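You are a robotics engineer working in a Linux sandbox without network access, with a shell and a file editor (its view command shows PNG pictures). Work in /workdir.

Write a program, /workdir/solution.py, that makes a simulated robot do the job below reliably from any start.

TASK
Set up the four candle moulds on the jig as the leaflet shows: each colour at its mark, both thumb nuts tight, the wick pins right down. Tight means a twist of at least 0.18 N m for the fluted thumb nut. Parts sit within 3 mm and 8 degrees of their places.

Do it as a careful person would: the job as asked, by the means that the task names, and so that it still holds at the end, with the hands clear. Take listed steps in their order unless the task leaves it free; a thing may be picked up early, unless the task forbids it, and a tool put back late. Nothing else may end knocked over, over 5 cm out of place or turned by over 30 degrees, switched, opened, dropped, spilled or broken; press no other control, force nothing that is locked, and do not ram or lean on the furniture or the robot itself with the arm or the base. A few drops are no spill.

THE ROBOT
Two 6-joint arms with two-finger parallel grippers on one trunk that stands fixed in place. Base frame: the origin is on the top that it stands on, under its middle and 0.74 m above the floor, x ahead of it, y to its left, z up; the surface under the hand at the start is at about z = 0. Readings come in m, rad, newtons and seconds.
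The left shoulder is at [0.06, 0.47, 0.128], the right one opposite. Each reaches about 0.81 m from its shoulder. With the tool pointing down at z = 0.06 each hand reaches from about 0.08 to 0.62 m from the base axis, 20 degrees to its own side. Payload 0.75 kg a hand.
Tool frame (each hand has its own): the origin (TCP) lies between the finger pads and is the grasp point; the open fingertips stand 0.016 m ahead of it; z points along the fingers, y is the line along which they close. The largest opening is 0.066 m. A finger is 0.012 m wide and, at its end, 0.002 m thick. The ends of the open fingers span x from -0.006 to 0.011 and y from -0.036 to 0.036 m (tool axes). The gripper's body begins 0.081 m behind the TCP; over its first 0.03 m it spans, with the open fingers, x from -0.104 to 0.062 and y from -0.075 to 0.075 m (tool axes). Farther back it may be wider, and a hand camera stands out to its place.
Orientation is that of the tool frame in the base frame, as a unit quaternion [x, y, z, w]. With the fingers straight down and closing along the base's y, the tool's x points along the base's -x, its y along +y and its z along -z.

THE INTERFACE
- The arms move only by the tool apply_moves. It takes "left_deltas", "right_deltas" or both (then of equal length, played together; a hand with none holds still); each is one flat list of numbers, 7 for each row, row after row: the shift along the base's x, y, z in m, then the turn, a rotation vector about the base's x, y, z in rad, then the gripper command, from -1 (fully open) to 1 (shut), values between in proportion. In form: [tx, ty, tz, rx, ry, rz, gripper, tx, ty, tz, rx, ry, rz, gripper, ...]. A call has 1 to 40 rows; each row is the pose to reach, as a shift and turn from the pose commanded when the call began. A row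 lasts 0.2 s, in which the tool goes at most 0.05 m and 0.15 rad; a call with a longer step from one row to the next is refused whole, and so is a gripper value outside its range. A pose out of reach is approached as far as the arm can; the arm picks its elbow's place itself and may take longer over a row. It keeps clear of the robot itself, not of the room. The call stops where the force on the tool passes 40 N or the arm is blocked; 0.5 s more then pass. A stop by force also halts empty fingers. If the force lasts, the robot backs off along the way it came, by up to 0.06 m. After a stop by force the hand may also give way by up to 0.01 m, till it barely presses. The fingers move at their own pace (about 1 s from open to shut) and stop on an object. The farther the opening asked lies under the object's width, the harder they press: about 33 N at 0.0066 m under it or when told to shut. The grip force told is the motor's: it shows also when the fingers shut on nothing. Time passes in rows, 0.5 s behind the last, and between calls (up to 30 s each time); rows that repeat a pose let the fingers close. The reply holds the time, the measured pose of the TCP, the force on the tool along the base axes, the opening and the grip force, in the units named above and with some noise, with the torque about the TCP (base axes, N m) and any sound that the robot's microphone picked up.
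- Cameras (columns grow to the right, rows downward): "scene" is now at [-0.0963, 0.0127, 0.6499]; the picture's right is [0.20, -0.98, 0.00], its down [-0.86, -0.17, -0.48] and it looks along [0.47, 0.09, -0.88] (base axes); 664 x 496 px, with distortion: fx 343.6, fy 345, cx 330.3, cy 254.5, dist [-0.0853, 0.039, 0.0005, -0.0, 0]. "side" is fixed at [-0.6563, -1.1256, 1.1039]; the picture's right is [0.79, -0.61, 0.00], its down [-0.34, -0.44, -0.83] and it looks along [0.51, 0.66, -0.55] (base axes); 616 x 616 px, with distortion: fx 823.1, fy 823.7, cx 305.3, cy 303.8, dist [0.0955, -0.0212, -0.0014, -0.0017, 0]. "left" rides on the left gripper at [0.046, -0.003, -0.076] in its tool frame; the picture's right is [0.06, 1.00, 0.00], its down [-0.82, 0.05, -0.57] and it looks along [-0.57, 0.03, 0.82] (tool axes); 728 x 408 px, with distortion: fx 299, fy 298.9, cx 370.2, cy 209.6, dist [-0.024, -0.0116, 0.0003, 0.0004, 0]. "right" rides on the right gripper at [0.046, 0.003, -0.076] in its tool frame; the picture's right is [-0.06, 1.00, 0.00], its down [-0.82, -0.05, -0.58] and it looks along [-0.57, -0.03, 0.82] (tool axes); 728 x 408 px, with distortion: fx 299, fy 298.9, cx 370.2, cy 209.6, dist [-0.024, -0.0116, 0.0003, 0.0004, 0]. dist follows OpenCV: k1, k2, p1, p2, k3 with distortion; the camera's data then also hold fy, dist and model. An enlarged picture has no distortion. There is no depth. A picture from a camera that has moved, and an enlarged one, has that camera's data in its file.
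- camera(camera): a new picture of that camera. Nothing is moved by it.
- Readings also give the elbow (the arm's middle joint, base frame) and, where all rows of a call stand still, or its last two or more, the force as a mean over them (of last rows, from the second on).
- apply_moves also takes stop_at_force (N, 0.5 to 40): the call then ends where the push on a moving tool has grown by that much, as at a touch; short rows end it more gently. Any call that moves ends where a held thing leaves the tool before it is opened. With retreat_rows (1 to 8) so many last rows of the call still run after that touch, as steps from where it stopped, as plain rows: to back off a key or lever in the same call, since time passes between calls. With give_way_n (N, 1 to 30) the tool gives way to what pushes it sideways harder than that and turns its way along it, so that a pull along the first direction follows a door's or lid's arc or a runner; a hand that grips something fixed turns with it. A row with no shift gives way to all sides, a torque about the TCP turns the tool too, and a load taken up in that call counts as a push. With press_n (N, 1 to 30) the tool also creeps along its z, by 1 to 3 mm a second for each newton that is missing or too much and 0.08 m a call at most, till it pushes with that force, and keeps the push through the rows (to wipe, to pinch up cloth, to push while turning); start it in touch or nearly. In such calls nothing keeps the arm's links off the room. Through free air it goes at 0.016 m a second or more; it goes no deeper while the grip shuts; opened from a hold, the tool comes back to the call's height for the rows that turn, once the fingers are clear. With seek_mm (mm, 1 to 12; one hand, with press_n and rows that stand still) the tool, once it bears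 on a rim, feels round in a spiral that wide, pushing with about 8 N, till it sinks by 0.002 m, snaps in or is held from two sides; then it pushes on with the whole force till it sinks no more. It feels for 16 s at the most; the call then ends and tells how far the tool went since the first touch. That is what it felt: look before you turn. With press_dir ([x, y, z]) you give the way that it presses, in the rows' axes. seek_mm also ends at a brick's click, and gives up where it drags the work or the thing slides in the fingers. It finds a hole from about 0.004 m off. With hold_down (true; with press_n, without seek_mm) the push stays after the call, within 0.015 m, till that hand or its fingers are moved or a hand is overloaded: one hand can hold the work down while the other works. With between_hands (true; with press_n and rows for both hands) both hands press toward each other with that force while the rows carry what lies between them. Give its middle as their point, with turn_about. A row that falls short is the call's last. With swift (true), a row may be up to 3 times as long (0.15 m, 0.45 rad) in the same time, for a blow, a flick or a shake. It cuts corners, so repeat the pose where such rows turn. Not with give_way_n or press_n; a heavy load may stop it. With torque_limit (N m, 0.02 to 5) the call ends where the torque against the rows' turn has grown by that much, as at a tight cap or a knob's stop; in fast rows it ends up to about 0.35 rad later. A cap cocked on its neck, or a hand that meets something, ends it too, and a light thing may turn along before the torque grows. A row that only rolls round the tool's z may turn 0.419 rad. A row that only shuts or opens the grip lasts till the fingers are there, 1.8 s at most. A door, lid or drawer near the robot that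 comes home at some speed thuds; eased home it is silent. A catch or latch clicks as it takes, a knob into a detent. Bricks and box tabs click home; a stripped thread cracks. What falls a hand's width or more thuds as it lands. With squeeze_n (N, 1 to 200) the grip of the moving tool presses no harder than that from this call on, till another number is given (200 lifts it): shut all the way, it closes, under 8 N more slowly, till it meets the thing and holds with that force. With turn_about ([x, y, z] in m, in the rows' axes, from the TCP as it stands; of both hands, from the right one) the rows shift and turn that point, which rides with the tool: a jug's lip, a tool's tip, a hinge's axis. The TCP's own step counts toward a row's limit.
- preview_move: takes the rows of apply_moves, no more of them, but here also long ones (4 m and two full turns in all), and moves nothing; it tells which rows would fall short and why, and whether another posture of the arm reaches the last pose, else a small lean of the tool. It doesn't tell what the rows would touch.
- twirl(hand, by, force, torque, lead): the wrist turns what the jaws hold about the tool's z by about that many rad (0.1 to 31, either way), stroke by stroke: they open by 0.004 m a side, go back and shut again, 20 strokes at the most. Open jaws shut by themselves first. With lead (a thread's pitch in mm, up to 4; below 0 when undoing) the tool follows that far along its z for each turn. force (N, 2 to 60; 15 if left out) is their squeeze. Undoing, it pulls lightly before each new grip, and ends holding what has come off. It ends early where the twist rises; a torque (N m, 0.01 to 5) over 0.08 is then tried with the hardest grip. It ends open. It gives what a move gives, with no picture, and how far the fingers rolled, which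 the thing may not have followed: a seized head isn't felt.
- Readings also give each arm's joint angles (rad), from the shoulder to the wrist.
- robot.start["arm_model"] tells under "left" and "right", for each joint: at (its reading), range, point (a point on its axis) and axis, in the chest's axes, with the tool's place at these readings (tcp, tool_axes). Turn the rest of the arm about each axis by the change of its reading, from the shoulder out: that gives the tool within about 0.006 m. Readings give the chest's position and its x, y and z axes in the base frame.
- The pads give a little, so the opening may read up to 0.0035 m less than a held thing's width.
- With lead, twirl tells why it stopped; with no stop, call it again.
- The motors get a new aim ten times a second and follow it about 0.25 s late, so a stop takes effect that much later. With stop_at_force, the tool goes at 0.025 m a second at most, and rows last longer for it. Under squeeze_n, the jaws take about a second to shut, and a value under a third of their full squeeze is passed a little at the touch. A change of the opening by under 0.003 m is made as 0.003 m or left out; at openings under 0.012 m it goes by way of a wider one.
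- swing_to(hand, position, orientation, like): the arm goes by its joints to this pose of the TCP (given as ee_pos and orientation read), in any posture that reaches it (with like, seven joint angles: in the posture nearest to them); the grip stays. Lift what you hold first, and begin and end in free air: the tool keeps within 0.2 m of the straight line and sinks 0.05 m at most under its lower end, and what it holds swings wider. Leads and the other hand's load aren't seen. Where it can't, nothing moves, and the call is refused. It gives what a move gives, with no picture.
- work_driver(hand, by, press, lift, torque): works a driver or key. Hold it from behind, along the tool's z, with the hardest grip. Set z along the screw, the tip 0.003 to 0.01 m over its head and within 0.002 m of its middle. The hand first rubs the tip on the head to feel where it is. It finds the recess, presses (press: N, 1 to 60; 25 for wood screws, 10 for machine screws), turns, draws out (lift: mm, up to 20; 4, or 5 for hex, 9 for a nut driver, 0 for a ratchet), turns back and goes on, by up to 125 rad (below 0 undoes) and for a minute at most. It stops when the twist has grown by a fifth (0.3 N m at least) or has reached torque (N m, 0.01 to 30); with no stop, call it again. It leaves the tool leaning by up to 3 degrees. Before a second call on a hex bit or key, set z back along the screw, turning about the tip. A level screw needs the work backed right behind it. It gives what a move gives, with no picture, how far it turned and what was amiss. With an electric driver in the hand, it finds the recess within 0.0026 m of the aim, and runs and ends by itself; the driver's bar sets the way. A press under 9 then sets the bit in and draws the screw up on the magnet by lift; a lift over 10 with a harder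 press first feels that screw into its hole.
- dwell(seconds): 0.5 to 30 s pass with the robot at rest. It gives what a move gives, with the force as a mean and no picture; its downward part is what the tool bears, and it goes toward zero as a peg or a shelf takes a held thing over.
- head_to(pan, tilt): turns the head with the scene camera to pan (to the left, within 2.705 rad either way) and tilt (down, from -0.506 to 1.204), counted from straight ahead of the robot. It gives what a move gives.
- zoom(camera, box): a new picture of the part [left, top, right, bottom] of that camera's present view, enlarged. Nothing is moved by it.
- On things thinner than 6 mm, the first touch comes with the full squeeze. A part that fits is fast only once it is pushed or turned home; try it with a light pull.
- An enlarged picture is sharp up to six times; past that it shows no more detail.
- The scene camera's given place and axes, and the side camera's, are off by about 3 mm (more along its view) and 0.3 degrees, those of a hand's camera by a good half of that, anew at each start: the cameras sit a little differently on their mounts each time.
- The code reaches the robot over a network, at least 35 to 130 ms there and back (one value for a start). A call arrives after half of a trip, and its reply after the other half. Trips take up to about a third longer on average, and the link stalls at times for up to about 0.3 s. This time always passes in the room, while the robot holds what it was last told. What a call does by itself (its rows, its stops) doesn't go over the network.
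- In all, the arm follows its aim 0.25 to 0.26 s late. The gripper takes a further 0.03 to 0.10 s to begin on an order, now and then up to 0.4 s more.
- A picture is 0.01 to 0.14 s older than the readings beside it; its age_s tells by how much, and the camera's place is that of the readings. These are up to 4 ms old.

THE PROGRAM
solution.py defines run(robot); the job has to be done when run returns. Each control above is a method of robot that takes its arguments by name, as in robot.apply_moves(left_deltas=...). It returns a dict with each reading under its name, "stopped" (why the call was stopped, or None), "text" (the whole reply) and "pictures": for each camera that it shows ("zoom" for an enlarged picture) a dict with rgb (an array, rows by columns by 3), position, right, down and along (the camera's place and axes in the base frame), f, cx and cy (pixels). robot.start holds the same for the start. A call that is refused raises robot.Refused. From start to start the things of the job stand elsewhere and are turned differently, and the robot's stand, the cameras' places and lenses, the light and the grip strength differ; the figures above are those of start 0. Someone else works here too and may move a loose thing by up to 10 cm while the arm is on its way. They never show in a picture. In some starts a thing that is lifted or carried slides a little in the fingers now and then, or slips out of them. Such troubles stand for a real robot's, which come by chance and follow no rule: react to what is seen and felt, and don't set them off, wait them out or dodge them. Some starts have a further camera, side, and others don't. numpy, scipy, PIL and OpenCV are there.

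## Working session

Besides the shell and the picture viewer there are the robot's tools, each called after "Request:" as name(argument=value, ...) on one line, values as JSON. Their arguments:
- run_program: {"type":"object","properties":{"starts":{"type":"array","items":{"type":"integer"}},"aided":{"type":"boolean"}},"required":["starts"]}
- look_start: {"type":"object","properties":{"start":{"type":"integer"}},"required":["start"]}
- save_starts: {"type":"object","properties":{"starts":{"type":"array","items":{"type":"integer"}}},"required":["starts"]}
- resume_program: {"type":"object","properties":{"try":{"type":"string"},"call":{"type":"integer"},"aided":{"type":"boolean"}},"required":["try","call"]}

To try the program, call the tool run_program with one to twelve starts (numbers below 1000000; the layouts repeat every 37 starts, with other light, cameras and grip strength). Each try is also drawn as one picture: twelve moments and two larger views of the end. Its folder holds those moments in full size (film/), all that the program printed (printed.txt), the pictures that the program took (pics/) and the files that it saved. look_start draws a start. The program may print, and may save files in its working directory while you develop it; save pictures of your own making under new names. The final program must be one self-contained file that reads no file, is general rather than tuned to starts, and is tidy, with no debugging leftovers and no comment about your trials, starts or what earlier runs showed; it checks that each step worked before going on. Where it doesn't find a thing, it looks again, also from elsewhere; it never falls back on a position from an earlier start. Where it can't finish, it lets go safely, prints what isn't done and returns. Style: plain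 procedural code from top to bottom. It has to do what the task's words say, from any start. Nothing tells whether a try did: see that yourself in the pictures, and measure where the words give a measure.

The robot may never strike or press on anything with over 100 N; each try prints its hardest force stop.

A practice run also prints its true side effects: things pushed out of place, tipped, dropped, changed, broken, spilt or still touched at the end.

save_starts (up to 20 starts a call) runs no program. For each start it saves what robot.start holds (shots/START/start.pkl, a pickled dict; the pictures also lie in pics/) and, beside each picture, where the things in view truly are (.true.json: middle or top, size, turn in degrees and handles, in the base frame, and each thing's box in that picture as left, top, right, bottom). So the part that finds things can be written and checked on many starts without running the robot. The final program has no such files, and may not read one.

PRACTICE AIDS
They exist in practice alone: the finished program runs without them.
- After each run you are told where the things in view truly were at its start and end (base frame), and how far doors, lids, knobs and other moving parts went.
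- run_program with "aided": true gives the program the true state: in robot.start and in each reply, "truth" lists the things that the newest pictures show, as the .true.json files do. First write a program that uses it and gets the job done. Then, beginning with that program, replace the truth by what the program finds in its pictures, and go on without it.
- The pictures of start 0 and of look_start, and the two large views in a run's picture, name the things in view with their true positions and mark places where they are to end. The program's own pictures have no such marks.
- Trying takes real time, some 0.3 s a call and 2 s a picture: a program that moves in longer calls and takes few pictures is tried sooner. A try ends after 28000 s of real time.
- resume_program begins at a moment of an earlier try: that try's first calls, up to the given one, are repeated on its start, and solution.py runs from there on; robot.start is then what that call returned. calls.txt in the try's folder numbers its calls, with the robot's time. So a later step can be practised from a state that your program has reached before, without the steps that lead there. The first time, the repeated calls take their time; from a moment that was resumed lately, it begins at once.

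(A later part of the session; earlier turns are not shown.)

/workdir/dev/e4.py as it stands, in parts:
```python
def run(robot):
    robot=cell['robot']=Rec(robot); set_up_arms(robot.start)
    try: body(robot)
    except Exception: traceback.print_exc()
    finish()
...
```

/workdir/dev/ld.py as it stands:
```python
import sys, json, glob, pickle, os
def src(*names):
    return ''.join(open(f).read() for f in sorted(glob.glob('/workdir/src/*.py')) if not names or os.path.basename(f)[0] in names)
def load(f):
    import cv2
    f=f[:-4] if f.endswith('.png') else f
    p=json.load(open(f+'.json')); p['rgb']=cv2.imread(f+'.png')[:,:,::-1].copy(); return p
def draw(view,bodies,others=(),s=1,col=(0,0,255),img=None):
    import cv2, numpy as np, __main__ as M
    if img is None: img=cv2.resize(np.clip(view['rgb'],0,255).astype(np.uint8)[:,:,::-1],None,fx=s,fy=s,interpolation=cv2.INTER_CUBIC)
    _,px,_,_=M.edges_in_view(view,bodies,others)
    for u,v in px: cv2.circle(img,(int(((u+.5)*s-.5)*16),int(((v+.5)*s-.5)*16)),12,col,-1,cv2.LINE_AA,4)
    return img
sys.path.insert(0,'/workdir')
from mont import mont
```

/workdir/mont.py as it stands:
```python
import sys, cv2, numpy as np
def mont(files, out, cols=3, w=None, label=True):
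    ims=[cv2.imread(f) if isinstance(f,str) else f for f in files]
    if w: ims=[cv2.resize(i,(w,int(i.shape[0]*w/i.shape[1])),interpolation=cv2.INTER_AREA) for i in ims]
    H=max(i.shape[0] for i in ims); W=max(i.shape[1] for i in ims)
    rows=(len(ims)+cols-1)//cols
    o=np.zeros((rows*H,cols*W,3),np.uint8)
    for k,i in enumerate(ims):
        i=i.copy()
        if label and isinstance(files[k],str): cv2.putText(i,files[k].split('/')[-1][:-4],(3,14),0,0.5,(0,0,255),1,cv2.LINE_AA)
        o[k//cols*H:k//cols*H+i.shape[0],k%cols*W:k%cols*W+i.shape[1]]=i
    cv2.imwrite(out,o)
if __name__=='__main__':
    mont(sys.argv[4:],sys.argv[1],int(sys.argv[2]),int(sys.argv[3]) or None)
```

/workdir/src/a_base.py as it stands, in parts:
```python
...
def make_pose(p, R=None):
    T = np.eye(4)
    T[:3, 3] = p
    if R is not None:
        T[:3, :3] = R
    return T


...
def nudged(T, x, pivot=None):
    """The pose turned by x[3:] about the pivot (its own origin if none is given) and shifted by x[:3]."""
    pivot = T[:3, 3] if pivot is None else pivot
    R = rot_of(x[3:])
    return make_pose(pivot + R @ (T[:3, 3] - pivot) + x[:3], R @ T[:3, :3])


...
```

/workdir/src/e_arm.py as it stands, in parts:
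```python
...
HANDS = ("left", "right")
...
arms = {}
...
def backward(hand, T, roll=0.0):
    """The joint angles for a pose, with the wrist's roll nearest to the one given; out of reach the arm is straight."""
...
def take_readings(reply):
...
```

Request:
run_program(starts=[1,2,3,4,5,7,8,9,10,13,15,17], aided=true)

```text
start 1: the program ran to its end; ended at 92 s after 71 calls; force stops 0; side effects: none; picture: runs/006_start1/film.png
truly, at the start (base frame, m): round mould seal middle [0.517, -0.282, 0.004], turned -128.0 degrees; round mould tube middle [0.389, 0.366, 0.035], turned -16.0 degrees; round centring cap middle [0.498, -0.017, 0.012], turned -85.0 degrees; wick pin middle [0.426, -0.251, 0.058], turned -90.0 degrees; square mould seal middle [0.395, -0.494, 0.004], turned -173.0 degrees; square mould tube middle [0.123, 0.147, 0.035], turned -132.0 degrees; square centring cap middle [0.514, 0.26, 0.012], turned -93.0 degrees; wick pin middle [0.426, -0.291, 0.058], turned -90.0 degrees; hexagonal mould seal middle [0.41, 0.461, 0.004], turned 109.0 degrees; hexagonal mould tube middle [0.118, -0.043, 0.035], turned 11.0 degrees; hexagonal centring cap middle [0.196, -0.21, 0.012], turned -100.0 degrees; wick pin middle [0.426, -0.331, 0.058], turned -90.0 degrees; octagonal mould seal middle [0.427, 0.278, 0.004], turned 119.0 degrees; octagonal mould tube middle [0.409, 0.141, 0.035], turned -54.0 degrees; octagonal centring cap middle [0.493, -0.126, 0.012], turned -4.0 degrees; wick pin middle [0.426, -0.371, 0.058], turned -90.0 degrees
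truly, at the end (base frame, m): round mould seal middle [0.517, -0.282, 0.004], turned -128.0 degrees; round mould tube middle [0.389, 0.366, 0.035], turned -16.0 degrees; round centring cap middle [0.498, -0.017, 0.012], turned -85.0 degrees; wick pin middle [0.426, -0.251, 0.058], turned -90.0 degrees; square mould seal middle [0.395, -0.494, 0.004], turned -173.0 degrees; square mould tube middle [0.123, 0.147, 0.035], turned -132.0 degrees; square centring cap middle [0.514, 0.26, 0.012], turned -93.0 degrees; wick pin middle [0.426, -0.291, 0.058], turned -90.0 degrees; hexagonal mould seal middle [0.41, 0.461, 0.004], turned 109.0 degrees; hexagonal mould tube middle [0.118, -0.043, 0.035], turned 11.0 degrees; hexagonal centring cap middle [0.196, -0.21, 0.012], turned -100.0 degrees; wick pin middle [0.426, -0.331, 0.058], turned -90.0 degrees; octagonal mould seal middle [0.427, 0.278, 0.004], turned 119.0 degrees; octagonal mould tube middle [0.409, 0.141, 0.035], turned -54.0 degrees; octagonal centring cap middle [0.493, -0.126, 0.012], turned -4.0 degrees; wick pin middle [0.426, -0.371, 0.058], turned -90.0 degrees

start 2: the program ran to its end; ended at 91 s after 73 calls; force stops 0; side effects: none; picture: runs/006_start2/film.png
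truly, at the start (base frame, m): round mould seal middle [0.361, -0.532, 0.004], turned -24.0 degrees; round mould tube middle [0.609, 0.191, 0.035], turned -161.0 degrees; round centring cap middle [0.407, 0.041, 0.012], turned -162.0 degrees; wick pin middle [0.426, -0.351, 0.058], turned -90.0 degrees; square mould seal middle [0.028, -0.26, 0.004], turned -39.0 degrees; square mould tube middle [0.453, 0.335, 0.035], turned -19.0 degrees; square centring cap middle [0.172, 0.065, 0.012], turned -135.0 degrees; wick pin middle [0.426, -0.391, 0.058], turned -90.0 degrees; hexagonal mould seal middle [0.309, 0.171, 0.004], turned 32.0 degrees; hexagonal mould tube middle [0.492, 0.173, 0.035], turned -125.0 degrees; hexagonal centring cap middle [0.133, -0.177, 0.012], turned 40.0 degrees; wick pin middle [0.426, -0.431, 0.058], turned -90.0 degrees; octagonal mould seal middle [0.135, -0.07, 0.004], turned -79.0 degrees; octagonal mould tube middle [0.406, 0.15, 0.035], turned -75.0 degrees; octagonal centring cap middle [0.521, -0.304, 0.012], turned -8.0 degrees; wick pin middle [0.426, -0.471, 0.058], turned -90.0 degrees
truly, at the end (base frame, m): round mould seal middle [0.361, -0.532, 0.004], turned -24.0 degrees; round mould tube middle [0.609, 0.191, 0.035], turned -161.0 degrees; round centring cap middle [0.407, 0.041, 0.012], turned -162.0 degrees; wick pin middle [0.426, -0.351, 0.058], turned -90.0 degrees; square mould seal middle [0.028, -0.26, 0.004], turned -39.0 degrees; square mould tube middle [0.453, 0.335, 0.035], turned -19.0 degrees; square centring cap middle [0.172, 0.065, 0.012], turned -135.0 degrees; wick pin middle [0.426, -0.391, 0.058], turned -90.0 degrees; hexagonal mould seal middle [0.309, 0.171, 0.004], turned 32.0 degrees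; hexagonal mould tube middle [0.492, 0.173, 0.035], turned -125.0 degrees; hexagonal centring cap middle [0.133, -0.177, 0.012], turned 40.0 degrees; wick pin middle [0.426, -0.431, 0.058], turned -90.0 degrees; octagonal mould seal middle [0.135, -0.07, 0.004], turned -79.0 degrees; octagonal mould tube middle [0.406, 0.15, 0.035], turned -75.0 degrees; octagonal centring cap middle [0.521, -0.304, 0.012], turned -8.0 degrees; wick pin middle [0.426, -0.471, 0.058], turned -90.0 degrees

start 3: the program ran to its end; ended at 91 s after 66 calls; force stops 0; side effects: none; picture: runs/006_start3/film.png
truly, at the start (base frame, m): round mould seal middle [0.036, -0.121, 0.004], turned 133.0 degrees; round mould tube middle [0.169, 0.166, 0.035], turned -93.0 degrees; round centring cap middle [0.457, 0.027, 0.012], turned 57.0 degrees; wick pin middle [0.376, -0.301, 0.058], turned -90.0 degrees; square mould seal middle [0.284, -0.299, 0.004], turned -4.0 degrees; square mould tube middle [0.24, 0.213, 0.035], turned 95.0 degrees; square centring cap middle [0.396, 0.162, 0.012], turned -136.0 degrees; wick pin middle [0.376, -0.341, 0.058], turned -90.0 degrees; hexagonal mould seal middle [0.565, 0.335, 0.004], turned 26.0 degrees; hexagonal mould tube middle [0.2, 0.294, 0.035], turned -173.0 degrees; hexagonal centring cap middle [0.426, -0.488, 0.012], turned -97.0 degrees; wick pin middle [0.376, -0.381, 0.058], turned -90.0 degrees; octagonal mould seal middle [0.401, 0.249, 0.004], turned -139.0 degrees; octagonal mould tube middle [0.29, 0.389, 0.035], turned 147.0 degrees; octagonal centring cap middle [0.449, -0.138, 0.012], turned -138.0 degrees; wick pin middle [0.376, -0.421, 0.058], turned -90.0 degrees
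truly, at the end (base frame, m): round mould seal middle [0.036, -0.121, 0.004], turned 133.0 degrees; round mould tube middle [0.169, 0.166, 0.035], turned -93.0 degrees; round centring cap middle [0.457, 0.027, 0.012], turned 57.0 degrees; wick pin middle [0.376, -0.301, 0.058], turned -90.0 degrees; square mould seal middle [0.284, -0.299, 0.004], turned -4.0 degrees; square mould tube middle [0.24, 0.213, 0.035], turned 95.0 degrees; square centring cap middle [0.396, 0.162, 0.012], turned -136.0 degrees; wick pin middle [0.376, -0.341, 0.058], turned -90.0 degrees; hexagonal mould seal middle [0.565, 0.335, 0.004], turned 26.0 degrees; hexagonal mould tube middle [0.2, 0.294, 0.035], turned -173.0 degrees; hexagonal centring cap middle [0.426, -0.488, 0.012], turned -97.0 degrees; wick pin middle [0.376, -0.381, 0.058], turned -90.0 degrees; octagonal mould seal middle [0.401, 0.249, 0.004], turned -139.0 degrees; octagonal mould tube middle [0.29, 0.389, 0.035], turned 147.0 degrees; octagonal centring cap middle [0.449, -0.138, 0.012], turned -138.0 degrees; wick pin middle [0.376, -0.421, 0.058], turned -90.0 degrees

start 4: the program ran to its end; ended at 85 s after 65 calls; force stops 0; side effects: none; picture: runs/006_start4/film.png
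truly, at the start (base frame, m): round mould seal middle [0.512, -0.299, 0.004], turned -147.0 degrees; round mould tube middle [0.27, 0.37, 0.035], turned -81.0 degrees; round centring cap middle [0.163, 0.172, 0.012], turned 67.0 degrees; wick pin middle [0.426, -0.151, 0.058], turned -90.0 degrees; square mould seal middle [0.06, -0.133, 0.004], turned 104.0 degrees; square mould tube middle [0.351, 0.495, 0.035], turned 148.0 degrees; square centring cap middle [0.361, 0.591, 0.012], turned 120.0 degrees; wick pin middle [0.426, -0.191, 0.058], turned -90.0 degrees; hexagonal mould seal middle [0.468, 0.223, 0.004], turned -111.0 degrees; hexagonal mould tube middle [0.145, 0.075, 0.035], turned 131.0 degrees; hexagonal centring cap middle [0.131, -0.076, 0.012], turned -178.0 degrees; wick pin middle [0.426, -0.231, 0.058], turned -90.0 degrees; octagonal mould seal middle [0.495, 0.502, 0.004], turned 146.0 degrees; octagonal mould tube middle [0.376, 0.41, 0.035], turned 98.0 degrees; octagonal centring cap middle [0.226, -0.288, 0.012], turned -34.0 degrees; wick pin middle [0.426, -0.271, 0.058], turned -90.0 degrees
truly, at the end (base frame, m): round mould seal middle [0.512, -0.299, 0.004], turned -147.0 degrees; round mould tube middle [0.27, 0.37, 0.035], turned -81.0 degrees; round centring cap middle [0.163, 0.172, 0.012], turned 67.0 degrees; wick pin middle [0.426, -0.151, 0.058], turned -90.0 degrees; square mould seal middle [0.06, -0.133, 0.004], turned 104.0 degrees; square mould tube middle [0.351, 0.495, 0.035], turned 148.0 degrees; square centring cap middle [0.361, 0.591, 0.012], turned 120.0 degrees; wick pin middle [0.426, -0.191, 0.058], turned -90.0 degrees; hexagonal mould seal middle [0.468, 0.223, 0.004], turned -111.0 degrees;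 hexagonal mould tube middle [0.145, 0.075, 0.035], turned 131.0 degrees; hexagonal centring cap middle [0.131, -0.076, 0.012], turned -178.0 degrees; wick pin middle [0.426, -0.231, 0.058], turned -90.0 degrees; octagonal mould seal middle [0.495, 0.502, 0.004], turned 146.0 degrees; octagonal mould tube middle [0.376, 0.41, 0.035], turned 98.0 degrees; octagonal centring cap middle [0.226, -0.288, 0.012], turned -34.0 degrees; wick pin middle [0.426, -0.271, 0.058], turned -90.0 degrees

start 5: the program ran to its end; ended at 95 s after 73 calls; force stops 0; side effects: none; picture: runs/006_start5/film.png
truly, at the start (base frame, m): round mould seal middle [0.107, -0.272, 0.004], turned -61.0 degrees; round mould tube middle [0.129, 0.117, 0.035], turned -169.0 degrees; round centring cap middle [0.368, 0.105, 0.012], turned 128.0 degrees; wick pin middle [0.426, -0.251, 0.058], turned -90.0 degrees; square mould seal middle [0.222, -0.299, 0.004], turned -43.0 degrees; square mould tube middle [0.47, 0.223, 0.035], turned 163.0 degrees; square centring cap middle [0.368, 0.187, 0.012], turned 140.0 degrees; wick pin middle [0.426, -0.291, 0.058], turned -90.0 degrees; hexagonal mould seal middle [0.167, 0.236, 0.004], turned -152.0 degrees; hexagonal mould tube middle [0.455, 0.142, 0.035], turned -47.0 degrees; hexagonal centring cap middle [0.547, -0.437, 0.012], turned 13.0 degrees; wick pin middle [0.426, -0.331, 0.058], turned -90.0 degrees; octagonal mould seal middle [0.153, -0.005, 0.004], turned -172.0 degrees; octagonal mould tube middle [0.498, 0.392, 0.035], turned 72.0 degrees; octagonal centring cap middle [0.495, -0.245, 0.012], turned -155.0 degrees; wick pin middle [0.426, -0.371, 0.058], turned -90.0 degrees
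truly, at the end (base frame, m): round mould seal middle [0.107, -0.272, 0.004], turned -61.0 degrees; round mould tube middle [0.129, 0.117, 0.035], turned -169.0 degrees; round centring cap middle [0.368, 0.105, 0.012], turned 128.0 degrees; wick pin middle [0.426, -0.251, 0.058], turned -90.0 degrees; square mould seal middle [0.222, -0.299, 0.004], turned -43.0 degrees; square mould tube middle [0.47, 0.223, 0.035], turned 163.0 degrees; square centring cap middle [0.368, 0.187, 0.012], turned 140.0 degrees; wick pin middle [0.426, -0.291, 0.058], turned -90.0 degrees; hexagonal mould seal middle [0.167, 0.236, 0.004], turned -152.0 degrees; hexagonal mould tube middle [0.455, 0.142, 0.035], turned -47.0 degrees; hexagonal centring cap middle [0.547, -0.437, 0.012], turned 13.0 degrees; wick pin middle [0.426, -0.331, 0.058], turned -90.0 degrees; octagonal mould seal middle [0.153, -0.005, 0.004], turned -172.0 degrees; octagonal mould tube middle [0.498, 0.392, 0.035], turned 72.0 degrees; octagonal centring cap middle [0.495, -0.245, 0.012], turned -155.0 degrees; wick pin middle [0.426, -0.371, 0.058], turned -90.0 degrees

start 7: the program ran to its end; ended at 101 s after 76 calls; force stops 0; side effects: none; picture: runs/006_start7/film.png
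truly, at the start (base frame, m): round mould seal middle [0.383, -0.443, 0.004], turned -10.0 degrees; round mould tube middle [0.55, 0.285, 0.035], turned 62.0 degrees; round centring cap middle [0.467, 0.059, 0.012], turned -176.0 degrees; wick pin middle [0.426, -0.251, 0.058], turned -90.0 degrees; square mould seal middle [0.248, -0.385, 0.004], turned 140.0 degrees; square mould tube middle [0.385, 0.353, 0.035], turned -36.0 degrees; square centring cap middle [0.507, 0.367, 0.012], turned -161.0 degrees; wick pin middle [0.426, -0.291, 0.058], turned -90.0 degrees; hexagonal mould seal middle [0.256, 0.412, 0.004], turned 51.0 degrees; hexagonal mould tube middle [0.398, 0.143, 0.035], turned 36.0 degrees; hexagonal centring cap middle [0.202, 0.018, 0.012], turned 42.0 degrees; wick pin middle [0.426, -0.331, 0.058], turned -90.0 degrees; octagonal mould seal middle [0.255, 0.243, 0.004], turned -7.0 degrees; octagonal mould tube middle [0.505, 0.189, 0.035], turned -143.0 degrees; octagonal centring cap middle [0.502, -0.218, 0.012], turned -97.0 degrees; wick pin middle [0.426, -0.371, 0.058], turned -90.0 degrees
truly, at the end (base frame, m): round mould seal middle [0.383, -0.443, 0.004], turned -10.0 degrees; round mould tube middle [0.55, 0.285, 0.035], turned 62.0 degrees; round centring cap middle [0.467, 0.059, 0.012], turned -176.0 degrees; wick pin middle [0.426, -0.251, 0.058], turned -90.0 degrees; square mould seal middle [0.248, -0.385, 0.004], turned 140.0 degrees; square mould tube middle [0.385, 0.353, 0.035], turned -36.0 degrees; square centring cap middle [0.507, 0.367, 0.012], turned -161.0 degrees; wick pin middle [0.426, -0.291, 0.058], turned -90.0 degrees; hexagonal mould seal middle [0.256, 0.412, 0.004], turned 51.0 degrees;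 hexagonal mould tube middle [0.398, 0.143, 0.035], turned 36.0 degrees; hexagonal centring cap middle [0.202, 0.018, 0.012], turned 42.0 degrees; wick pin middle [0.426, -0.331, 0.058], turned -90.0 degrees; octagonal mould seal middle [0.255, 0.243, 0.004], turned -7.0 degrees; octagonal mould tube middle [0.505, 0.189, 0.035], turned -143.0 degrees; octagonal centring cap middle [0.502, -0.218, 0.012], turned -97.0 degrees; wick pin middle [0.426, -0.371, 0.058], turned -90.0 degrees

start 8: the program ran to its end; ended at 90 s after 66 calls; force stops 0; side effects: none; picture: runs/006_start8/film.png
truly, at the start (base frame, m): round mould seal middle [0.477, -0.463, 0.004], turned -60.0 degrees; round mould tube middle [0.464, -0.011, 0.035], turned 61.0 degrees; round centring cap middle [0.31, 0.47, 0.012], turned -45.0 degrees; wick pin middle [0.376, -0.301, 0.058], turned -90.0 degrees; square mould seal middle [0.466, -0.313, 0.004], turned 148.0 degrees; square mould tube middle [0.283, 0.279, 0.035], turned -28.0 degrees; square centring cap middle [0.411, 0.088, 0.012], turned -29.0 degrees; wick pin middle [0.376, -0.341, 0.058], turned -90.0 degrees; hexagonal mould seal middle [0.217, 0.375, 0.004], turned -170.0 degrees; hexagonal mould tube middle [0.413, 0.255, 0.035], turned -39.0 degrees; hexagonal centring cap middle [0.048, -0.272, 0.012], turned 177.0 degrees; wick pin middle [0.376, -0.381, 0.058], turned -90.0 degrees; octagonal mould seal middle [0.189, 0.15, 0.004], turned 124.0 degrees; octagonal mould tube middle [0.457, 0.166, 0.035], turned 171.0 degrees; octagonal centring cap middle [0.112, -0.062, 0.012], turned -130.0 degrees; wick pin middle [0.376, -0.421, 0.058], turned -90.0 degrees
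truly, at the end (base frame, m): round mould seal middle [0.477, -0.463, 0.004], turned -60.0 degrees; round mould tube middle [0.464, -0.011, 0.035], turned 61.0 degrees; round centring cap middle [0.31, 0.47, 0.012], turned -45.0 degrees; wick pin middle [0.376, -0.301, 0.058], turned -90.0 degrees; square mould seal middle [0.466, -0.313, 0.004], turned 148.0 degrees; square mould tube middle [0.283, 0.279, 0.035], turned -28.0 degrees; square centring cap middle [0.411, 0.088, 0.012], turned -29.0 degrees; wick pin middle [0.376, -0.341, 0.058], turned -90.0 degrees; hexagonal mould seal middle [0.217, 0.375, 0.004], turned -170.0 degrees; hexagonal mould tube middle [0.413, 0.255, 0.035], turned -39.0 degrees; hexagonal centring cap middle [0.048, -0.272, 0.012], turned 177.0 degrees; wick pin middle [0.376, -0.381, 0.058], turned -90.0 degrees; octagonal mould seal middle [0.189, 0.15, 0.004], turned 124.0 degrees; octagonal mould tube middle [0.457, 0.166, 0.035], turned 171.0 degrees; octagonal centring cap middle [0.112, -0.062, 0.012], turned -130.0 degrees; wick pin middle [0.376, -0.421, 0.058], turned -90.0 degrees

start 9: the program ran to its end; ended at 90 s after 70 calls; force stops 0; side effects: none; picture: runs/006_start9/film.png
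truly, at the start (base frame, m): round mould seal middle [0.5, -0.255, 0.004], turned -141.0 degrees; round mould tube middle [0.394, 0.039, 0.035], turned -101.0 degrees; round centring cap middle [0.144, -0.087, 0.012], turned 28.0 degrees; wick pin middle [0.426, -0.351, 0.058], turned -90.0 degrees; square mould seal middle [0.235, -0.409, 0.004], turned 16.0 degrees; square mould tube middle [0.379, 0.129, 0.035], turned 156.0 degrees; square centring cap middle [0.392, 0.271, 0.012], turned -57.0 degrees; wick pin middle [0.426, -0.391, 0.058], turned -90.0 degrees; hexagonal mould seal middle [0.184, 0.322, 0.004], turned -142.0 degrees; hexagonal mould tube middle [0.388, -0.043, 0.035], turned 114.0 degrees; hexagonal centring cap middle [0.166, -0.179, 0.012], turned -109.0 degrees; wick pin middle [0.426, -0.431, 0.058], turned -90.0 degrees; octagonal mould seal middle [0.144, 0.202, 0.004], turned 57.0 degrees; octagonal mould tube middle [0.13, 0.028, 0.035], turned -114.0 degrees; octagonal centring cap middle [0.184, -0.26, 0.012], turned 141.0 degrees; wick pin middle [0.426, -0.471, 0.058], turned -90.0 degrees
truly, at the end (base frame, m): round mould seal middle [0.5, -0.255, 0.004], turned -141.0 degrees; round mould tube middle [0.394, 0.039, 0.035], turned -101.0 degrees; round centring cap middle [0.144, -0.087, 0.012], turned 28.0 degrees; wick pin middle [0.426, -0.351, 0.058], turned -90.0 degrees; square mould seal middle [0.235, -0.409, 0.004], turned 16.0 degrees; square mould tube middle [0.379, 0.129, 0.035], turned 156.0 degrees; square centring cap middle [0.392, 0.271, 0.012], turned -57.0 degrees; wick pin middle [0.426, -0.391, 0.058], turned -90.0 degrees; hexagonal mould seal middle [0.184, 0.322, 0.004], turned -142.0 degrees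; hexagonal mould tube middle [0.388, -0.043, 0.035], turned 114.0 degrees; hexagonal centring cap middle [0.166, -0.179, 0.012], turned -109.0 degrees; wick pin middle [0.426, -0.431, 0.058], turned -90.0 degrees; octagonal mould seal middle [0.144, 0.202, 0.004], turned 57.0 degrees; octagonal mould tube middle [0.13, 0.028, 0.035], turned -114.0 degrees; octagonal centring cap middle [0.184, -0.26, 0.012], turned 141.0 degrees; wick pin middle [0.426, -0.471, 0.058], turned -90.0 degrees

start 10: the program ran to its end; ended at 87 s after 66 calls; force stops 0; side effects: none; picture: runs/006_start10/film.png
truly, at the start (base frame, m): round mould seal middle [0.11, -0.061, 0.004], turned 161.0 degrees; round mould tube middle [0.513, 0.143, 0.035], turned 95.0 degrees; round centring cap middle [0.153, 0.598, 0.012], turned 4.0 degrees; wick pin middle [0.426, -0.051, 0.058], turned -90.0 degrees; square mould seal middle [0.528, -0.243, 0.004], turned -164.0 degrees; square mould tube middle [0.529, 0.508, 0.035], turned -147.0 degrees; square centring cap middle [0.491, 0.375, 0.012], turned -168.0 degrees; wick pin middle [0.426, -0.091, 0.058], turned -90.0 degrees; hexagonal mould seal middle [0.306, 0.673, 0.004], turned 117.0 degrees; hexagonal mould tube middle [0.382, 0.525, 0.035], turned 41.0 degrees; hexagonal centring cap middle [0.238, -0.087, 0.012], turned 179.0 degrees; wick pin middle [0.426, -0.131, 0.058], turned -90.0 degrees; octagonal mould seal middle [0.325, 0.42, 0.004], turned -164.0 degrees; octagonal mould tube middle [0.405, 0.344, 0.035], turned 37.0 degrees; octagonal centring cap middle [0.151, 0.083, 0.012], turned 18.0 degrees; wick pin middle [0.426, -0.171, 0.058], turned -90.0 degrees
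truly, at the end (base frame, m): round mould seal middle [0.11, -0.061, 0.004], turned 161.0 degrees; round mould tube middle [0.513, 0.143, 0.035], turned 95.0 degrees; round centring cap middle [0.153, 0.598, 0.012], turned 4.0 degrees; wick pin middle [0.426, -0.051, 0.058], turned -90.0 degrees; square mould seal middle [0.528, -0.243, 0.004], turned -164.0 degrees; square mould tube middle [0.529, 0.508, 0.035], turned -147.0 degrees; square centring cap middle [0.491, 0.375, 0.012], turned -168.0 degrees; wick pin middle [0.426, -0.091, 0.058], turned -90.0 degrees; hexagonal mould seal middle [0.306, 0.673, 0.004], turned 117.0 degrees; hexagonal mould tube middle [0.382, 0.525, 0.035], turned 41.0 degrees; hexagonal centring cap middle [0.238, -0.087, 0.012], turned 179.0 degrees; wick pin middle [0.426, -0.131, 0.058], turned -90.0 degrees; octagonal mould seal middle [0.325, 0.42, 0.004], turned -164.0 degrees; octagonal mould tube middle [0.405, 0.344, 0.035], turned 37.0 degrees; octagonal centring cap middle [0.151, 0.083, 0.012], turned 18.0 degrees; wick pin middle [0.426, -0.171, 0.058], turned -90.0 degrees

start 13: the program ran to its end; ended at 78 s after 60 calls; force stops 0; side effects: none; picture: runs/006_start13/film.png
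truly, at the start (base frame, m): round mould seal middle [0.307, -0.25, 0.004], turned 156.0 degrees; round mould tube middle [0.16, 0.171, 0.035], turned -151.0 degrees; round centring cap middle [0.429, 0.525, 0.012], turned 105.0 degrees; wick pin middle [0.376, -0.101, 0.058], turned -90.0 degrees; square mould seal middle [0.019, 0.105, 0.004], turned -167.0 degrees; square mould tube middle [0.174, 0.335, 0.019], turned -55.0 degrees; square centring cap middle [0.349, 0.501, 0.012], turned -151.0 degrees; wick pin middle [0.376, -0.141, 0.058], turned -90.0 degrees; hexagonal mould seal middle [0.238, 0.406, 0.004], turned 19.0 degrees; hexagonal mould tube middle [0.129, 0.292, 0.035], turned 108.0 degrees; hexagonal centring cap middle [0.139, -0.213, 0.012], turned -91.0 degrees; wick pin middle [0.376, -0.181, 0.058], turned -90.0 degrees; octagonal mould seal middle [0.44, 0.297, 0.004], turned 60.0 degrees; octagonal mould tube middle [0.35, 0.428, 0.035], turned 10.0 degrees; octagonal centring cap middle [0.247, -0.132, 0.012], turned 120.0 degrees; wick pin middle [0.376, -0.221, 0.058], turned -90.0 degrees
truly, at the end (base frame, m): round mould seal middle [0.307, -0.25, 0.004], turned 156.0 degrees; round mould tube middle [0.16, 0.171, 0.035], turned -151.0 degrees; round centring cap middle [0.429, 0.525, 0.012], turned 105.0 degrees; wick pin middle [0.376, -0.101, 0.058], turned -90.0 degrees; square mould seal middle [0.019, 0.105, 0.004], turned -167.0 degrees; square mould tube middle [0.174, 0.335, 0.019], turned -55.0 degrees; square centring cap middle [0.349, 0.501, 0.012], turned -151.0 degrees; wick pin middle [0.376, -0.141, 0.058], turned -90.0 degrees; hexagonal mould seal middle [0.238, 0.406, 0.004], turned 19.0 degrees; hexagonal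 mould tube middle [0.129, 0.292, 0.035], turned 108.0 degrees; hexagonal centring cap middle [0.139, -0.213, 0.012], turned -91.0 degrees; wick pin middle [0.376, -0.181, 0.058], turned -90.0 degrees; octagonal mould seal middle [0.44, 0.297, 0.004], turned 60.0 degrees; octagonal mould tube middle [0.35, 0.428, 0.035], turned 10.0 degrees; octagonal centring cap middle [0.247, -0.132, 0.012], turned 120.0 degrees; wick pin middle [0.376, -0.221, 0.058], turned -90.0 degrees

start 15: the program ran to its end; ended at 93 s after 68 calls; force stops 0; side effects: none; picture: runs/006_start15/film.png
truly, at the start (base frame, m): round mould seal middle [0.543, -0.327, 0.004], turned -102.0 degrees; round mould tube middle [0.518, 0.0, 0.035], turned -53.0 degrees; round centring cap middle [0.166, 0.361, 0.012], turned -27.0 degrees; wick pin middle [0.426, -0.251, 0.058], turned -90.0 degrees; square mould seal middle [0.353, -0.435, 0.004], turned -155.0 degrees; square mould tube middle [0.393, 0.11, 0.035], turned 64.0 degrees; square centring cap middle [0.179, -0.107, 0.012], turned 87.0 degrees; wick pin middle [0.426, -0.291, 0.058], turned -90.0 degrees; hexagonal mould seal middle [0.502, 0.311, 0.004], turned 153.0 degrees; hexagonal mould tube middle [0.493, 0.133, 0.035], turned 144.0 degrees; hexagonal centring cap middle [0.189, -0.304, 0.012], turned 88.0 degrees; wick pin middle [0.426, -0.331, 0.058], turned -90.0 degrees; octagonal mould seal middle [0.411, 0.464, 0.004], turned 120.0 degrees; octagonal mould tube middle [0.444, 0.229, 0.035], turned -109.0 degrees; octagonal centring cap middle [0.612, -0.252, 0.012], turned -89.0 degrees; wick pin middle [0.426, -0.371, 0.058], turned -90.0 degrees
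truly, at the end (base frame, m): round mould seal middle [0.543, -0.327, 0.004], turned -102.0 degrees; round mould tube middle [0.518, 0.0, 0.035], turned -53.0 degrees; round centring cap middle [0.166, 0.361, 0.012], turned -27.0 degrees; wick pin middle [0.426, -0.251, 0.058], turned -90.0 degrees; square mould seal middle [0.353, -0.435, 0.004], turned -155.0 degrees; square mould tube middle [0.393, 0.11, 0.035], turned 64.0 degrees; square centring cap middle [0.179, -0.107, 0.012], turned 87.0 degrees; wick pin middle [0.426, -0.291, 0.058], turned -90.0 degrees; hexagonal mould seal middle [0.502, 0.311, 0.004], turned 153.0 degrees; hexagonal mould tube middle [0.493, 0.133, 0.035], turned 144.0 degrees; hexagonal centring cap middle [0.189, -0.304, 0.012], turned 88.0 degrees; wick pin middle [0.426, -0.331, 0.058], turned -90.0 degrees; octagonal mould seal middle [0.411, 0.464, 0.004], turned 120.0 degrees; octagonal mould tube middle [0.444, 0.229, 0.035], turned -109.0 degrees; octagonal centring cap middle [0.612, -0.252, 0.012], turned -89.0 degrees; wick pin middle [0.426, -0.371, 0.058], turned -90.0 degrees

start 17: the program ran to its end; ended at 85 s after 61 calls; force stops 0; side effects: none; picture: runs/006_start17/film.png
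truly, at the start (base frame, m): round mould seal middle [0.363, -0.428, 0.004], turned -149.0 degrees; round mould tube middle [0.509, 0.168, 0.035], turned 157.0 degrees; round centring cap middle [0.127, 0.171, 0.012], turned -91.0 degrees; wick pin middle [0.426, -0.251, 0.058], turned -90.0 degrees; square mould seal middle [0.272, -0.234, 0.004], turned -17.0 degrees; square mould tube middle [0.581, 0.343, 0.035], turned -161.0 degrees; square centring cap middle [0.202, -0.098, 0.012], turned 136.0 degrees; wick pin middle [0.426, -0.291, 0.058], turned -90.0 degrees; hexagonal mould seal middle [0.323, 0.516, 0.004], turned -66.0 degrees; hexagonal mould tube middle [0.455, 0.084, 0.035], turned 135.0 degrees; hexagonal centring cap middle [0.111, -0.32, 0.012], turned 157.0 degrees; wick pin middle [0.426, -0.331, 0.058], turned -90.0 degrees; octagonal mould seal middle [0.258, 0.242, 0.004], turned 167.0 degrees; octagonal mould tube middle [0.417, 0.372, 0.035], turned 91.0 degrees; octagonal centring cap middle [0.571, -0.271, 0.012], turned -152.0 degrees; wick pin middle [0.426, -0.371, 0.058], turned -90.0 degrees
truly, at the end (base frame, m): round mould seal middle [0.363, -0.428, 0.004], turned -149.0 degrees; round mould tube middle [0.509, 0.168, 0.035], turned 157.0 degrees; round centring cap middle [0.127, 0.171, 0.012], turned -91.0 degrees; wick pin middle [0.426, -0.251, 0.058], turned -90.0 degrees; square mould seal middle [0.272, -0.234, 0.004], turned -17.0 degrees; square mould tube middle [0.581, 0.343, 0.035], turned -161.0 degrees; square centring cap middle [0.202, -0.098, 0.012], turned 136.0 degrees; wick pin middle [0.426, -0.291, 0.058], turned -90.0 degrees; hexagonal mould seal middle [0.323, 0.516, 0.004], turned -66.0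 degrees; hexagonal mould tube middle [0.455, 0.084, 0.035], turned 135.0 degrees; hexagonal centring cap middle [0.111, -0.32, 0.012], turned 157.0 degrees; wick pin middle [0.426, -0.331, 0.058], turned -90.0 degrees; octagonal mould seal middle [0.258, 0.242, 0.004], turned 167.0 degrees; octagonal mould tube middle [0.417, 0.372, 0.035], turned 91.0 degrees; octagonal centring cap middle [0.571, -0.271, 0.012], turned -152.0 degrees; wick pin middle [0.426, -0.371, 0.058], turned -90.0 degrees
```

```bash
cd /workdir; for s in 1 7; do cat runs/006_start$s/out.txt | cut -c1-260; echo; cat runs/006_start$s/printed.txt | tail -5; done; for s in 2 3 4 5 8 9 10 13 15 17; do grep -E "^(left|right)" runs/006_start$s/out.txt | awk '{printf "%s %s | ", $3,$4}'; echo; done
```

```text
swing left [  5.58 -21.85   3.81   0.45   4.15   5.29] t: 1.8left_ee_pos: [0.275, 0.4686, 0.2965]left_orientation: [0.0, 1.0, 0.0, -0.007]left_contact_force: [8.7, -1.2, 4.9]left_torque: [-0.06, -0.37, 0.03]left_width: 0.066left_grip_force: 0.0left
swing right [ -3.17 -24.31   4.58  -3.58   3.83  -2.02] t: 3.5left_ee_pos: [0.2743, 0.469, 0.2961]left_orientation: [-0.001, 1.0, 0.0, -0.007]left_contact_force: [7.6, -1.5, 4.6]left_torque: [-0.07, -0.26, 0.01]left_width: 0.066left_grip_force: 0.1l
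left 0 True 0.83 [ 0.5   1.04 -9.08  1.27  0.63  0.28] [ 3.34 -3.17  0.61  1.77 -3.9   3.38] [[ -1.19 -15.77  -5.45  -2.44  -1.91   3.76] [  2.5   16.75   9.65   4.68   5.72   2.51]]
left 1 True 0.85 [-1.22  0.16 -4.59  0.22  0.53 -0.43] [-0.39  0.03  0.06  0.1  -0.18 -0.1 ] [[ -1.32 -18.43 -12.21   1.41   2.67  -1.91] [  2.45  17.91   6.65   2.97   5.04   5.  ]]
left 2 True 0.83 [ 1.33 -0.99  0.31 -0.18 -0.25 -0.13] [ 0.96  0.7  -1.59  0.14  0.36 -0.02] [[ -1.68 -19.97  -9.24   0.02   5.66  -3.66] [  2.39  18.14   7.1    2.42   4.59   4.31]]
settle [-1.76 -0.08  0.05  0.37  0.07  0.17] True 2 [ 0.06 -0.25  0.46 -0.1  -0.18 -0.36]
settle [ 0.63  0.69  0.96 -0.29 -0.03  0.14] False 5 [-1.09 -0.85 -2.29 -0.08  0.07 -0.21]
settle [-0.07 -1.59  0.59  0.03  0.13 -0.05] False 5 [-1.06  0.83 -2.73  0.31  0.11 -0.07]
right 0 True 0.83 [  0.95  -1.27 -10.58  -1.22   0.57   0.03] [ 3.36 -0.15  0.54 -1.78 -1.89 -0.15] [[  2.08 -15.39 -10.88   3.13   4.49   2.44] [  2.5   16.78   9.8    4.68   5.65   2.49]]
right 1 True 0.82 [-0.86  1.42 -2.58 -0.24  0.37 -0.06] [ 0.29 -0.39 -1.14  0.09 -0.27  0.02] [[  0.68 -21.    -8.72   0.98   2.73   0.5 ] [  3.12  19.23  10.76   3.72   5.91   1.65]]
right 2 True 0.84 [-0.49  0.51  0.43  0.06  0.23 -0.28] [ 0.52 -0.13 -0.35 -0.07  0.62 -0.08] [[  0.82 -22.16  -5.91   0.98  -0.14  -2.61] [  3.1   19.4   11.19   3.72   6.34   2.88]]
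settle [ 1.05 -0.25  0.11  0.02 -0.11  0.51] True 3 [-0.13  0.08 -0.74  0.27 -0.29 -0.26]
settle [ 0.4   0.41  2.61  0.25 -0.28  0.3 ] True 3 [-0.11 -0.18  1.16  0.24 -0.23 -0.05]
settle [ 0.4   0.06 -0.74  0.02 -0.06 -0.13] True 2 [ 0.12 -0.19  1.66  0.23 -0.13  0.35]
left hand would fall short: row 1 (row 1: joint 5 at its end (1 is at the shoulder); short by 0.63 m and 0.0 rad; no clear posture reaches the last pose from here)

swing left [  4.64 -24.     4.74   2.25  -5.52   5.93] t: 2.0left_ee_pos: [0.2735, 0.4685, 0.2962]left_orientation: [-0.001, 1.0, -0.001, -0.012]left_contact_force: [9.1, -1.4, 8.4]left_torque: [-0.11, 0.31, -0.02]left_width: 0.066left_grip_force: 0
swing right [ -6.39 -22.28   5.45   1.81  -3.95  -8.25] t: 3.8left_ee_pos: [0.2732, 0.4688, 0.2957]left_orientation: [-0.001, 1.0, -0.001, -0.012]left_contact_force: [8.7, -1.0, 6.4]left_torque: [-0.05, 0.26, -0.02]left_width: 0.066left_grip_force: 0
left 0 True 0.8 [ -0.24  -3.07 -11.96   1.38   0.31  -0.  ] [-0.55 -7.12 -0.44 -0.22 -3.36 -1.77] [[  7.76 -25.83   0.79  -8.23   3.67   8.18] [  2.48  15.95   9.48   4.64   5.66   2.52]]
left 1 True 0.84 [-0.96  3.06 -1.59  0.52  0.95 -0.19] [ 0.17  0.23  0.29  0.08 -0.25  0.05] [[  3.69 -26.51  -2.03  -2.11  -4.36   1.62] [  0.7   16.25   8.22   1.92   2.08   5.39]]
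left 2 True 0.8 [ 1.01  1.45  0.59 -0.03  0.    0.05] [-0.22  0.32 -1.13 -0.04  0.37 -0.08] [[  0.22 -24.38  -3.33  -2.07  -4.83  -0.67] [  0.15  15.93   8.03   1.93   2.27   4.49]]
settle [ 1.24  1.56  0.98 -0.32 -0.06  0.19] False 5 [-0.1   0.87 -1.51 -0.08  0.03  0.1 ]
settle [-0.32 -1.74  1.6  -0.45 -0.27  0.1 ] False 5 [-0.76  0.24 -1.95  0.25 -0.03 -0.11]
settle [-1.71  0.   -0.16  0.17  0.06 -0.01] True 2 [ 0.23  0.23  1.39 -0.13 -0.11  0.02]
right 0 True 0.84 [ 2.06  0.11 -9.76 -1.38  0.93 -0.12] [ 2.61 -3.36 -1.02 -2.15 -0.3   1.43] [[  4.31 -24.82   6.27   0.    -8.62   2.29] [  2.51  16.03   9.33   4.7    5.79   2.5 ]]
right 1 True 0.86 [-2.28  0.7  -4.07 -0.19  0.12  0.41] [ 0.09 -0.27 -1.04  0.17 -0.03 -0.03] [[ -0.35 -25.79  -1.69   0.02  -0.79   3.59] [  1.84  16.46   5.79   4.7    4.63   3.07]]
right 2 True 0.87 [ 0.14  1.14  1.37  0.47  0.   -0.38] [ 0.12 -0.31 -0.03  0.01  0.25 -0.02] [[  0.27 -24.51   0.5   -4.04   1.53  -0.17] [  1.52  16.26   6.12   4.1    4.28   4.55]]
settle [ 1.04 -1.25  1.94 -0.28 -0.44  0.1 ] False 5 [ 1.05  0.58 -1.59  0.08 -0.56  0.01]
settle [-0.33 -2.43 -1.14 -0.24 -0.07 -0.1 ] True 3 [-0.31 -0.02  1.   -0.14  0.02  0.  ]
settle [-0.13  1.    1.12  0.02 -0.02 -0.07] False 5 [ 0.31  0.42  0.7   0.16 -0.01  0.44]
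left hand would fall short: row 1 (row 1: joint 5 at its end (1 is at the shoulder); short by 0.634 m and 0.0 rad; no clear posture reaches the last pose from here)

True 0.77 | True 0.85 | True 0.79 | True 0.8 | True 0.81 | True 0.83 | would fall | 
True 0.82 | True 0.88 | True 0.86 | True 0.8 | True 0.79 | True 0.84 | would fall | 
True 0.8 | True 0.82 | True 0.78 | True 0.82 | True 0.83 | True 0.81 | would fall | 
True 0.84 | True 0.87 | True 0.87 | True 0.84 | True 0.85 | True 0.87 | would fall | 
True 0.82 | True 0.86 | True 0.84 | True 0.82 | True 0.82 | True 0.81 | would fall | 
True 0.83 | True 0.9 | True 0.87 | True 0.84 | True 0.86 | True 0.89 | would fall | 
True 0.81 | True 0.84 | True 0.85 | True 0.84 | True 0.91 | True 0.85 | would fall | 
True 0.79 | True 0.79 | True 0.8 | True 0.81 | True 0.87 | True 0.83 | would fall | 
True 0.84 | True 0.88 | True 0.85 | True 0.8 | True 0.79 | True 0.81 | would fall | 
True 0.84 | True 0.87 | True 0.86 | True 0.82 | True 0.85 | True 0.86 | would fall | 
```

```bash
cd /workdir/dev; cat > j1.py <<'E'
from ld import *
exec(src())
np.set_printoptions(precision=1,suppress=True,linewidth=200,formatter={'float':lambda x:'%6.1f'%x})
def series(run):
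    L=pickle.load(open(f'../runs/{run}/log.pkl','rb')); out={h:[] for h in HANDS}; cmd={}; qc={}
    for h in HANDS: arms[h]={}
    for d in L:
        if 'left_ee_pos' not in d: continue
        take_readings(d); a=d['args']
        for h in HANDS:
            rows=None
            if d['call']=='swing_to' and a['hand']==h: cmd[h]=make_pose(a['position'],Rotation.from_quat(a['orientation']).as_matrix()); qc[h]=backward(h,cmd[h])
            if h+'_deltas' in a and d['call']=='apply_moves':
                rows=[]; 
                for r in np.array(a[h+'_deltas']).reshape(-1,7): qc[h]=backward(h,nudged(cmd[h],r[:6]),qc[h][5]); rows.append(qc[h])
                cmd[h]=nudged(cmd[h],r[:6])
            if h in cmd: out[h].append((d['n'],d['t'],rows,qc[h].copy(),arms[h]['q'].copy()))
    return out
if __name__=='__main__':
  for run,h in(('006_start1','left'),('006_start7','right')):
    S=series(run)[h]; print(run,h)
    for a,b in zip(S,S[1:]):
        if (b[2] and len(b[2])<6) or (not b[2] and run[-1]=='1' and b[0]<55): print('%3d %5.1f %2d dcmd'%(b[0],b[1]-a[1],len(b[2] or [])),(b[3]-a[3])*1000,'dq',(b[4]-a[4])*1000,'off',(b[3]-b[4])*1000)
E
python3 j1.py
```

```text
006_start1 left
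  2   1.7  0 dcmd [   0.0    0.0    0.0    0.0    0.0    0.0] dq [   2.3   -1.6    1.9   -0.1    1.0    1.3] off [   3.3  -20.3    1.9    0.6    3.2    4.0]
  3   1.1  0 dcmd [   0.0    0.0    0.0    0.0    0.0    0.0] dq [   0.2    0.1    0.4    0.1    0.8    0.1] off [   3.1  -20.4    1.5    0.5    2.4    4.0]
 25   0.9  1 dcmd [ -10.4   -2.1   38.6    2.0  -37.1  -16.3] dq [ -10.6   -1.2   37.1    4.7  -30.5  -16.0] off [   0.9  -39.0   -0.7   -0.3   -5.5    0.3]
 26   0.7  1 dcmd [   3.5    0.0   -0.0    0.0   -2.7    7.5] dq [   0.0   -0.5    1.2   -0.5   -1.7    0.1] off [   4.4  -38.4   -1.9    0.1   -6.5    7.7]
 27   0.8  1 dcmd [   2.4    0.0    0.0    0.0   -3.3    4.5] dq [   4.0   -1.8    0.8   -0.8   -7.1   13.3] off [   2.8  -36.6   -2.7    0.9   -2.7   -1.0]
 28   0.7  1 dcmd [   9.6   39.6   23.0   -6.0  -24.3    7.0] dq [  12.9    1.3   23.7   -4.1  -26.0    5.1] off [  -0.5    1.7   -3.4   -1.0   -1.0    0.9]
 29   0.8  1 dcmd [  -1.4    0.0   -0.0    0.0   -1.6    0.0] dq [   0.4    0.8    0.8    0.2   -1.7    0.2] off [  -2.3    0.9   -4.2   -1.2   -0.9    0.7]
 30   0.7  1 dcmd [  -1.8    0.0    0.0    0.0    0.0    0.0] dq [  -0.2   -0.2    3.2   -0.1   -2.7    0.0] off [  -4.0    1.0   -7.4   -1.2    1.8    0.7]
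 31   0.8  1 dcmd [  -1.3    0.0    0.0   -0.0   -4.1    0.0] dq [   0.1    2.7   -0.2   -0.1    0.1    0.1] off [  -5.3   -1.6   -7.2   -1.0   -2.4    0.6]
 32   0.8  1 dcmd [  -1.1    0.0    0.0    0.0   -0.1    0.0] dq [  -0.0    0.0    0.4    0.0   -0.6    0.0] off [  -6.5   -1.6   -7.6   -1.1   -1.9    0.6]
 33   0.7  1 dcmd [  -1.1   -0.0    0.0    0.0    0.0    0.0] dq [  -6.3    1.7   -0.3    0.6   -0.1   -0.2] off [  -1.2   -3.4   -7.2   -1.7   -1.8    0.8]
 34   1.0  2 dcmd [  -7.5  -44.2  -72.5    4.3   81.8  -12.0] dq [  -6.9   -3.4  -72.2    0.5   77.6  -11.0] off [  -1.8  -44.1   -7.6    2.1    2.4   -0.2]
 35   0.7  1 dcmd [   5.2    0.0    0.0    0.0    5.8    3.3] dq [   0.1   -4.8   -0.9   -0.2    2.3    0.8] off [   3.3  -39.4   -6.7    2.3    5.9    2.3]
 36   0.8  1 dcmd [   0.9   -5.1   14.3    1.2  -15.0    0.2] dq [   2.2   -1.8    0.8   -0.1   -0.3    0.7] off [   2.0  -42.7    6.8    3.7   -8.7    1.8]
 37   0.8  1 dcmd [  -4.7   43.6    8.3    1.1   -6.6    0.0] dq [  -5.3   -0.4   16.4    5.4  -11.4   -2.9] off [   2.6    1.3   -1.3   -0.6   -4.0    4.7]
 38   0.7  1 dcmd [   3.3    0.0   -0.0    0.0   -5.6    0.0] dq [   0.6    1.4    1.9   -0.2   -7.0    3.0] off [   5.2   -0.0   -3.1   -0.4   -2.5    1.7]
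 39   0.8  1 dcmd [   2.9    0.0  -14.4   -4.2   19.0   -3.6] dq [   2.1    0.3    0.0   -1.7    7.3   -1.4] off [   6.0   -0.4  -17.6   -2.8    9.2   -0.4]
 46   3.8  0 dcmd [   0.0    0.0    0.0    0.0    0.0    0.0] dq [   1.3   -1.5   -2.7   -0.6    1.3   -0.4] off [   5.2  -28.3    3.2    2.8   -4.8    5.6]
 47   2.1  0 dcmd [   0.0    0.0    0.0    0.0    0.0    0.0] dq [   0.0   -0.9   -0.8   -0.1    0.0   -0.0] off [   5.1  -27.3    4.1    2.9   -4.8    5.6]
 49   3.9  0 dcmd [   0.0    0.0    0.0    0.0    0.0    0.0] dq [   0.2   -1.1   -1.3    1.0   -0.1    0.2] off [   4.9  -26.3    5.3    1.9   -4.7    5.4]
 51   3.9  0 dcmd [   0.0    0.0    0.0    0.0    0.0    0.0] dq [   0.2   -0.7   -1.0    0.1    0.7    0.1] off [   4.6  -25.6    6.3    1.8   -5.4    5.3]
 52   3.6  0 dcmd [   0.0    0.0    0.0    0.0    0.0    0.0] dq [   0.5   -0.9   -0.2   -0.9    0.4    0.1] off [   4.1  -24.7    6.5    2.7   -5.8    5.2]
 54   0.8  0 dcmd [   0.0    0.0    0.0    0.0    0.0    0.0] dq [   0.0   -0.2   -0.1   -0.0    0.2   -0.0] off [   4.1  -24.5    6.6    2.7   -6.0    5.2]
006_start7 right
 54   1.1  1 dcmd [   6.5   37.3   38.1  -16.6  -38.5   -2.8] dq [   4.2    2.3   35.0  -17.6  -33.1   -2.9] off [   1.1   -5.8    9.7    1.1   -8.1   -4.7]
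 55   0.8  1 dcmd [   4.2    0.0    0.0   -0.0   -0.6   15.0] dq [   0.5    2.0    6.1    2.1   -5.2    2.6] off [   4.9   -7.8    3.6   -1.0   -3.5    7.7]
 56   0.8  1 dcmd [   1.0    0.0   -0.0    0.0   -4.9    1.8] dq [   1.5    0.3    0.5   -0.2   -0.1    1.8] off [   4.3   -8.1    3.2   -0.8   -8.3    7.7]
 57   0.8  1 dcmd [   0.6   -0.0    0.0   -0.0   -2.8   -0.0] dq [   3.7   -0.1    0.5   -0.6   -1.6    2.7] off [   1.3   -8.0    2.7   -0.2   -9.5    5.0]
 58   0.8  1 dcmd [  -4.6    0.0   -0.0    0.0   -2.1  -11.5] dq [   0.2   -0.2    1.2    0.1   -1.9    0.1] off [  -3.5   -7.8    1.5   -0.3   -9.7   -6.6]
 59   0.8  1 dcmd [  -1.7   -0.0    0.0   -0.0   -2.2   -1.2] dq [  -4.2    0.3    0.4    0.5   -8.5   -4.2] off [  -0.9   -8.1    1.1   -0.8   -3.3   -3.7]
 60   0.8  1 dcmd [  -6.5   17.2    9.0    8.4  -11.6   -7.5] dq [  -6.5   10.0   11.7    3.9  -12.4   -5.1] off [  -0.9   -0.8   -1.6    3.6   -2.5   -6.0]
 61   0.8  1 dcmd [   6.6    0.0    0.0   -0.0  -11.5   14.5] dq [   2.1    3.0    4.2    1.1  -14.2   -0.1] off [   3.7   -3.9   -5.9    2.5    0.2    8.6]
 62   0.8  1 dcmd [  -6.0    4.0  -18.7    2.5   24.1  -14.4] dq [  -0.5    0.8   -4.5    1.4   16.1   -0.2] off [  -1.8   -0.7  -20.1    3.6    8.2   -5.6]
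 63   0.8  1 dcmd [  -0.3    0.9  -10.3    0.6    1.0   -0.6] dq [   0.5    1.5  -14.3   -0.2    6.9    0.3] off [  -2.7   -1.2  -16.0    4.4    2.2   -6.6]
 64   0.9  1 dcmd [   7.8  -56.2  -38.2    0.6   56.1   16.4] dq [   3.8  -17.5  -43.5    1.0   58.1    5.0] off [   1.3  -39.9  -10.7    4.0    0.3    4.8]
 65   0.8  1 dcmd [  -5.4   -0.0    0.0   -0.0    4.6  -14.4] dq [   0.1   -2.9   -5.4    0.3    4.4    0.1] off [  -4.2  -37.0   -5.3    3.7    0.5   -9.6]
 66   0.8  1 dcmd [  -1.0   36.1   23.4    0.0  -13.6   -1.9] dq [  -1.1   -0.0   17.0    1.0  -10.0   -9.8] off [  -4.2   -0.8    1.1    2.7   -3.1   -1.8]
 67   0.8  1 dcmd [  -0.9    0.0   -0.0   -0.0   -4.6   14.6] dq [  -2.8    3.0    1.2    2.1   -1.1    8.4] off [  -2.3   -3.8   -0.0    0.6   -6.6    4.4]
 68   1.0  1 dcmd [   6.2  -37.6  -19.5   -1.7    9.6  -11.8] dq [   5.8   -0.4   -8.8   -3.5    3.1   -0.7] off [  -1.9  -41.0  -10.7    2.4   -0.1   -6.6]
 69   0.8  1 dcmd [  -5.5   -0.0    0.0    0.0    2.8   -0.3] dq [  -4.4   -1.5    0.0    1.5   -0.2   -9.4] off [  -3.0  -39.5  -10.8    0.8    2.9    2.4]
```

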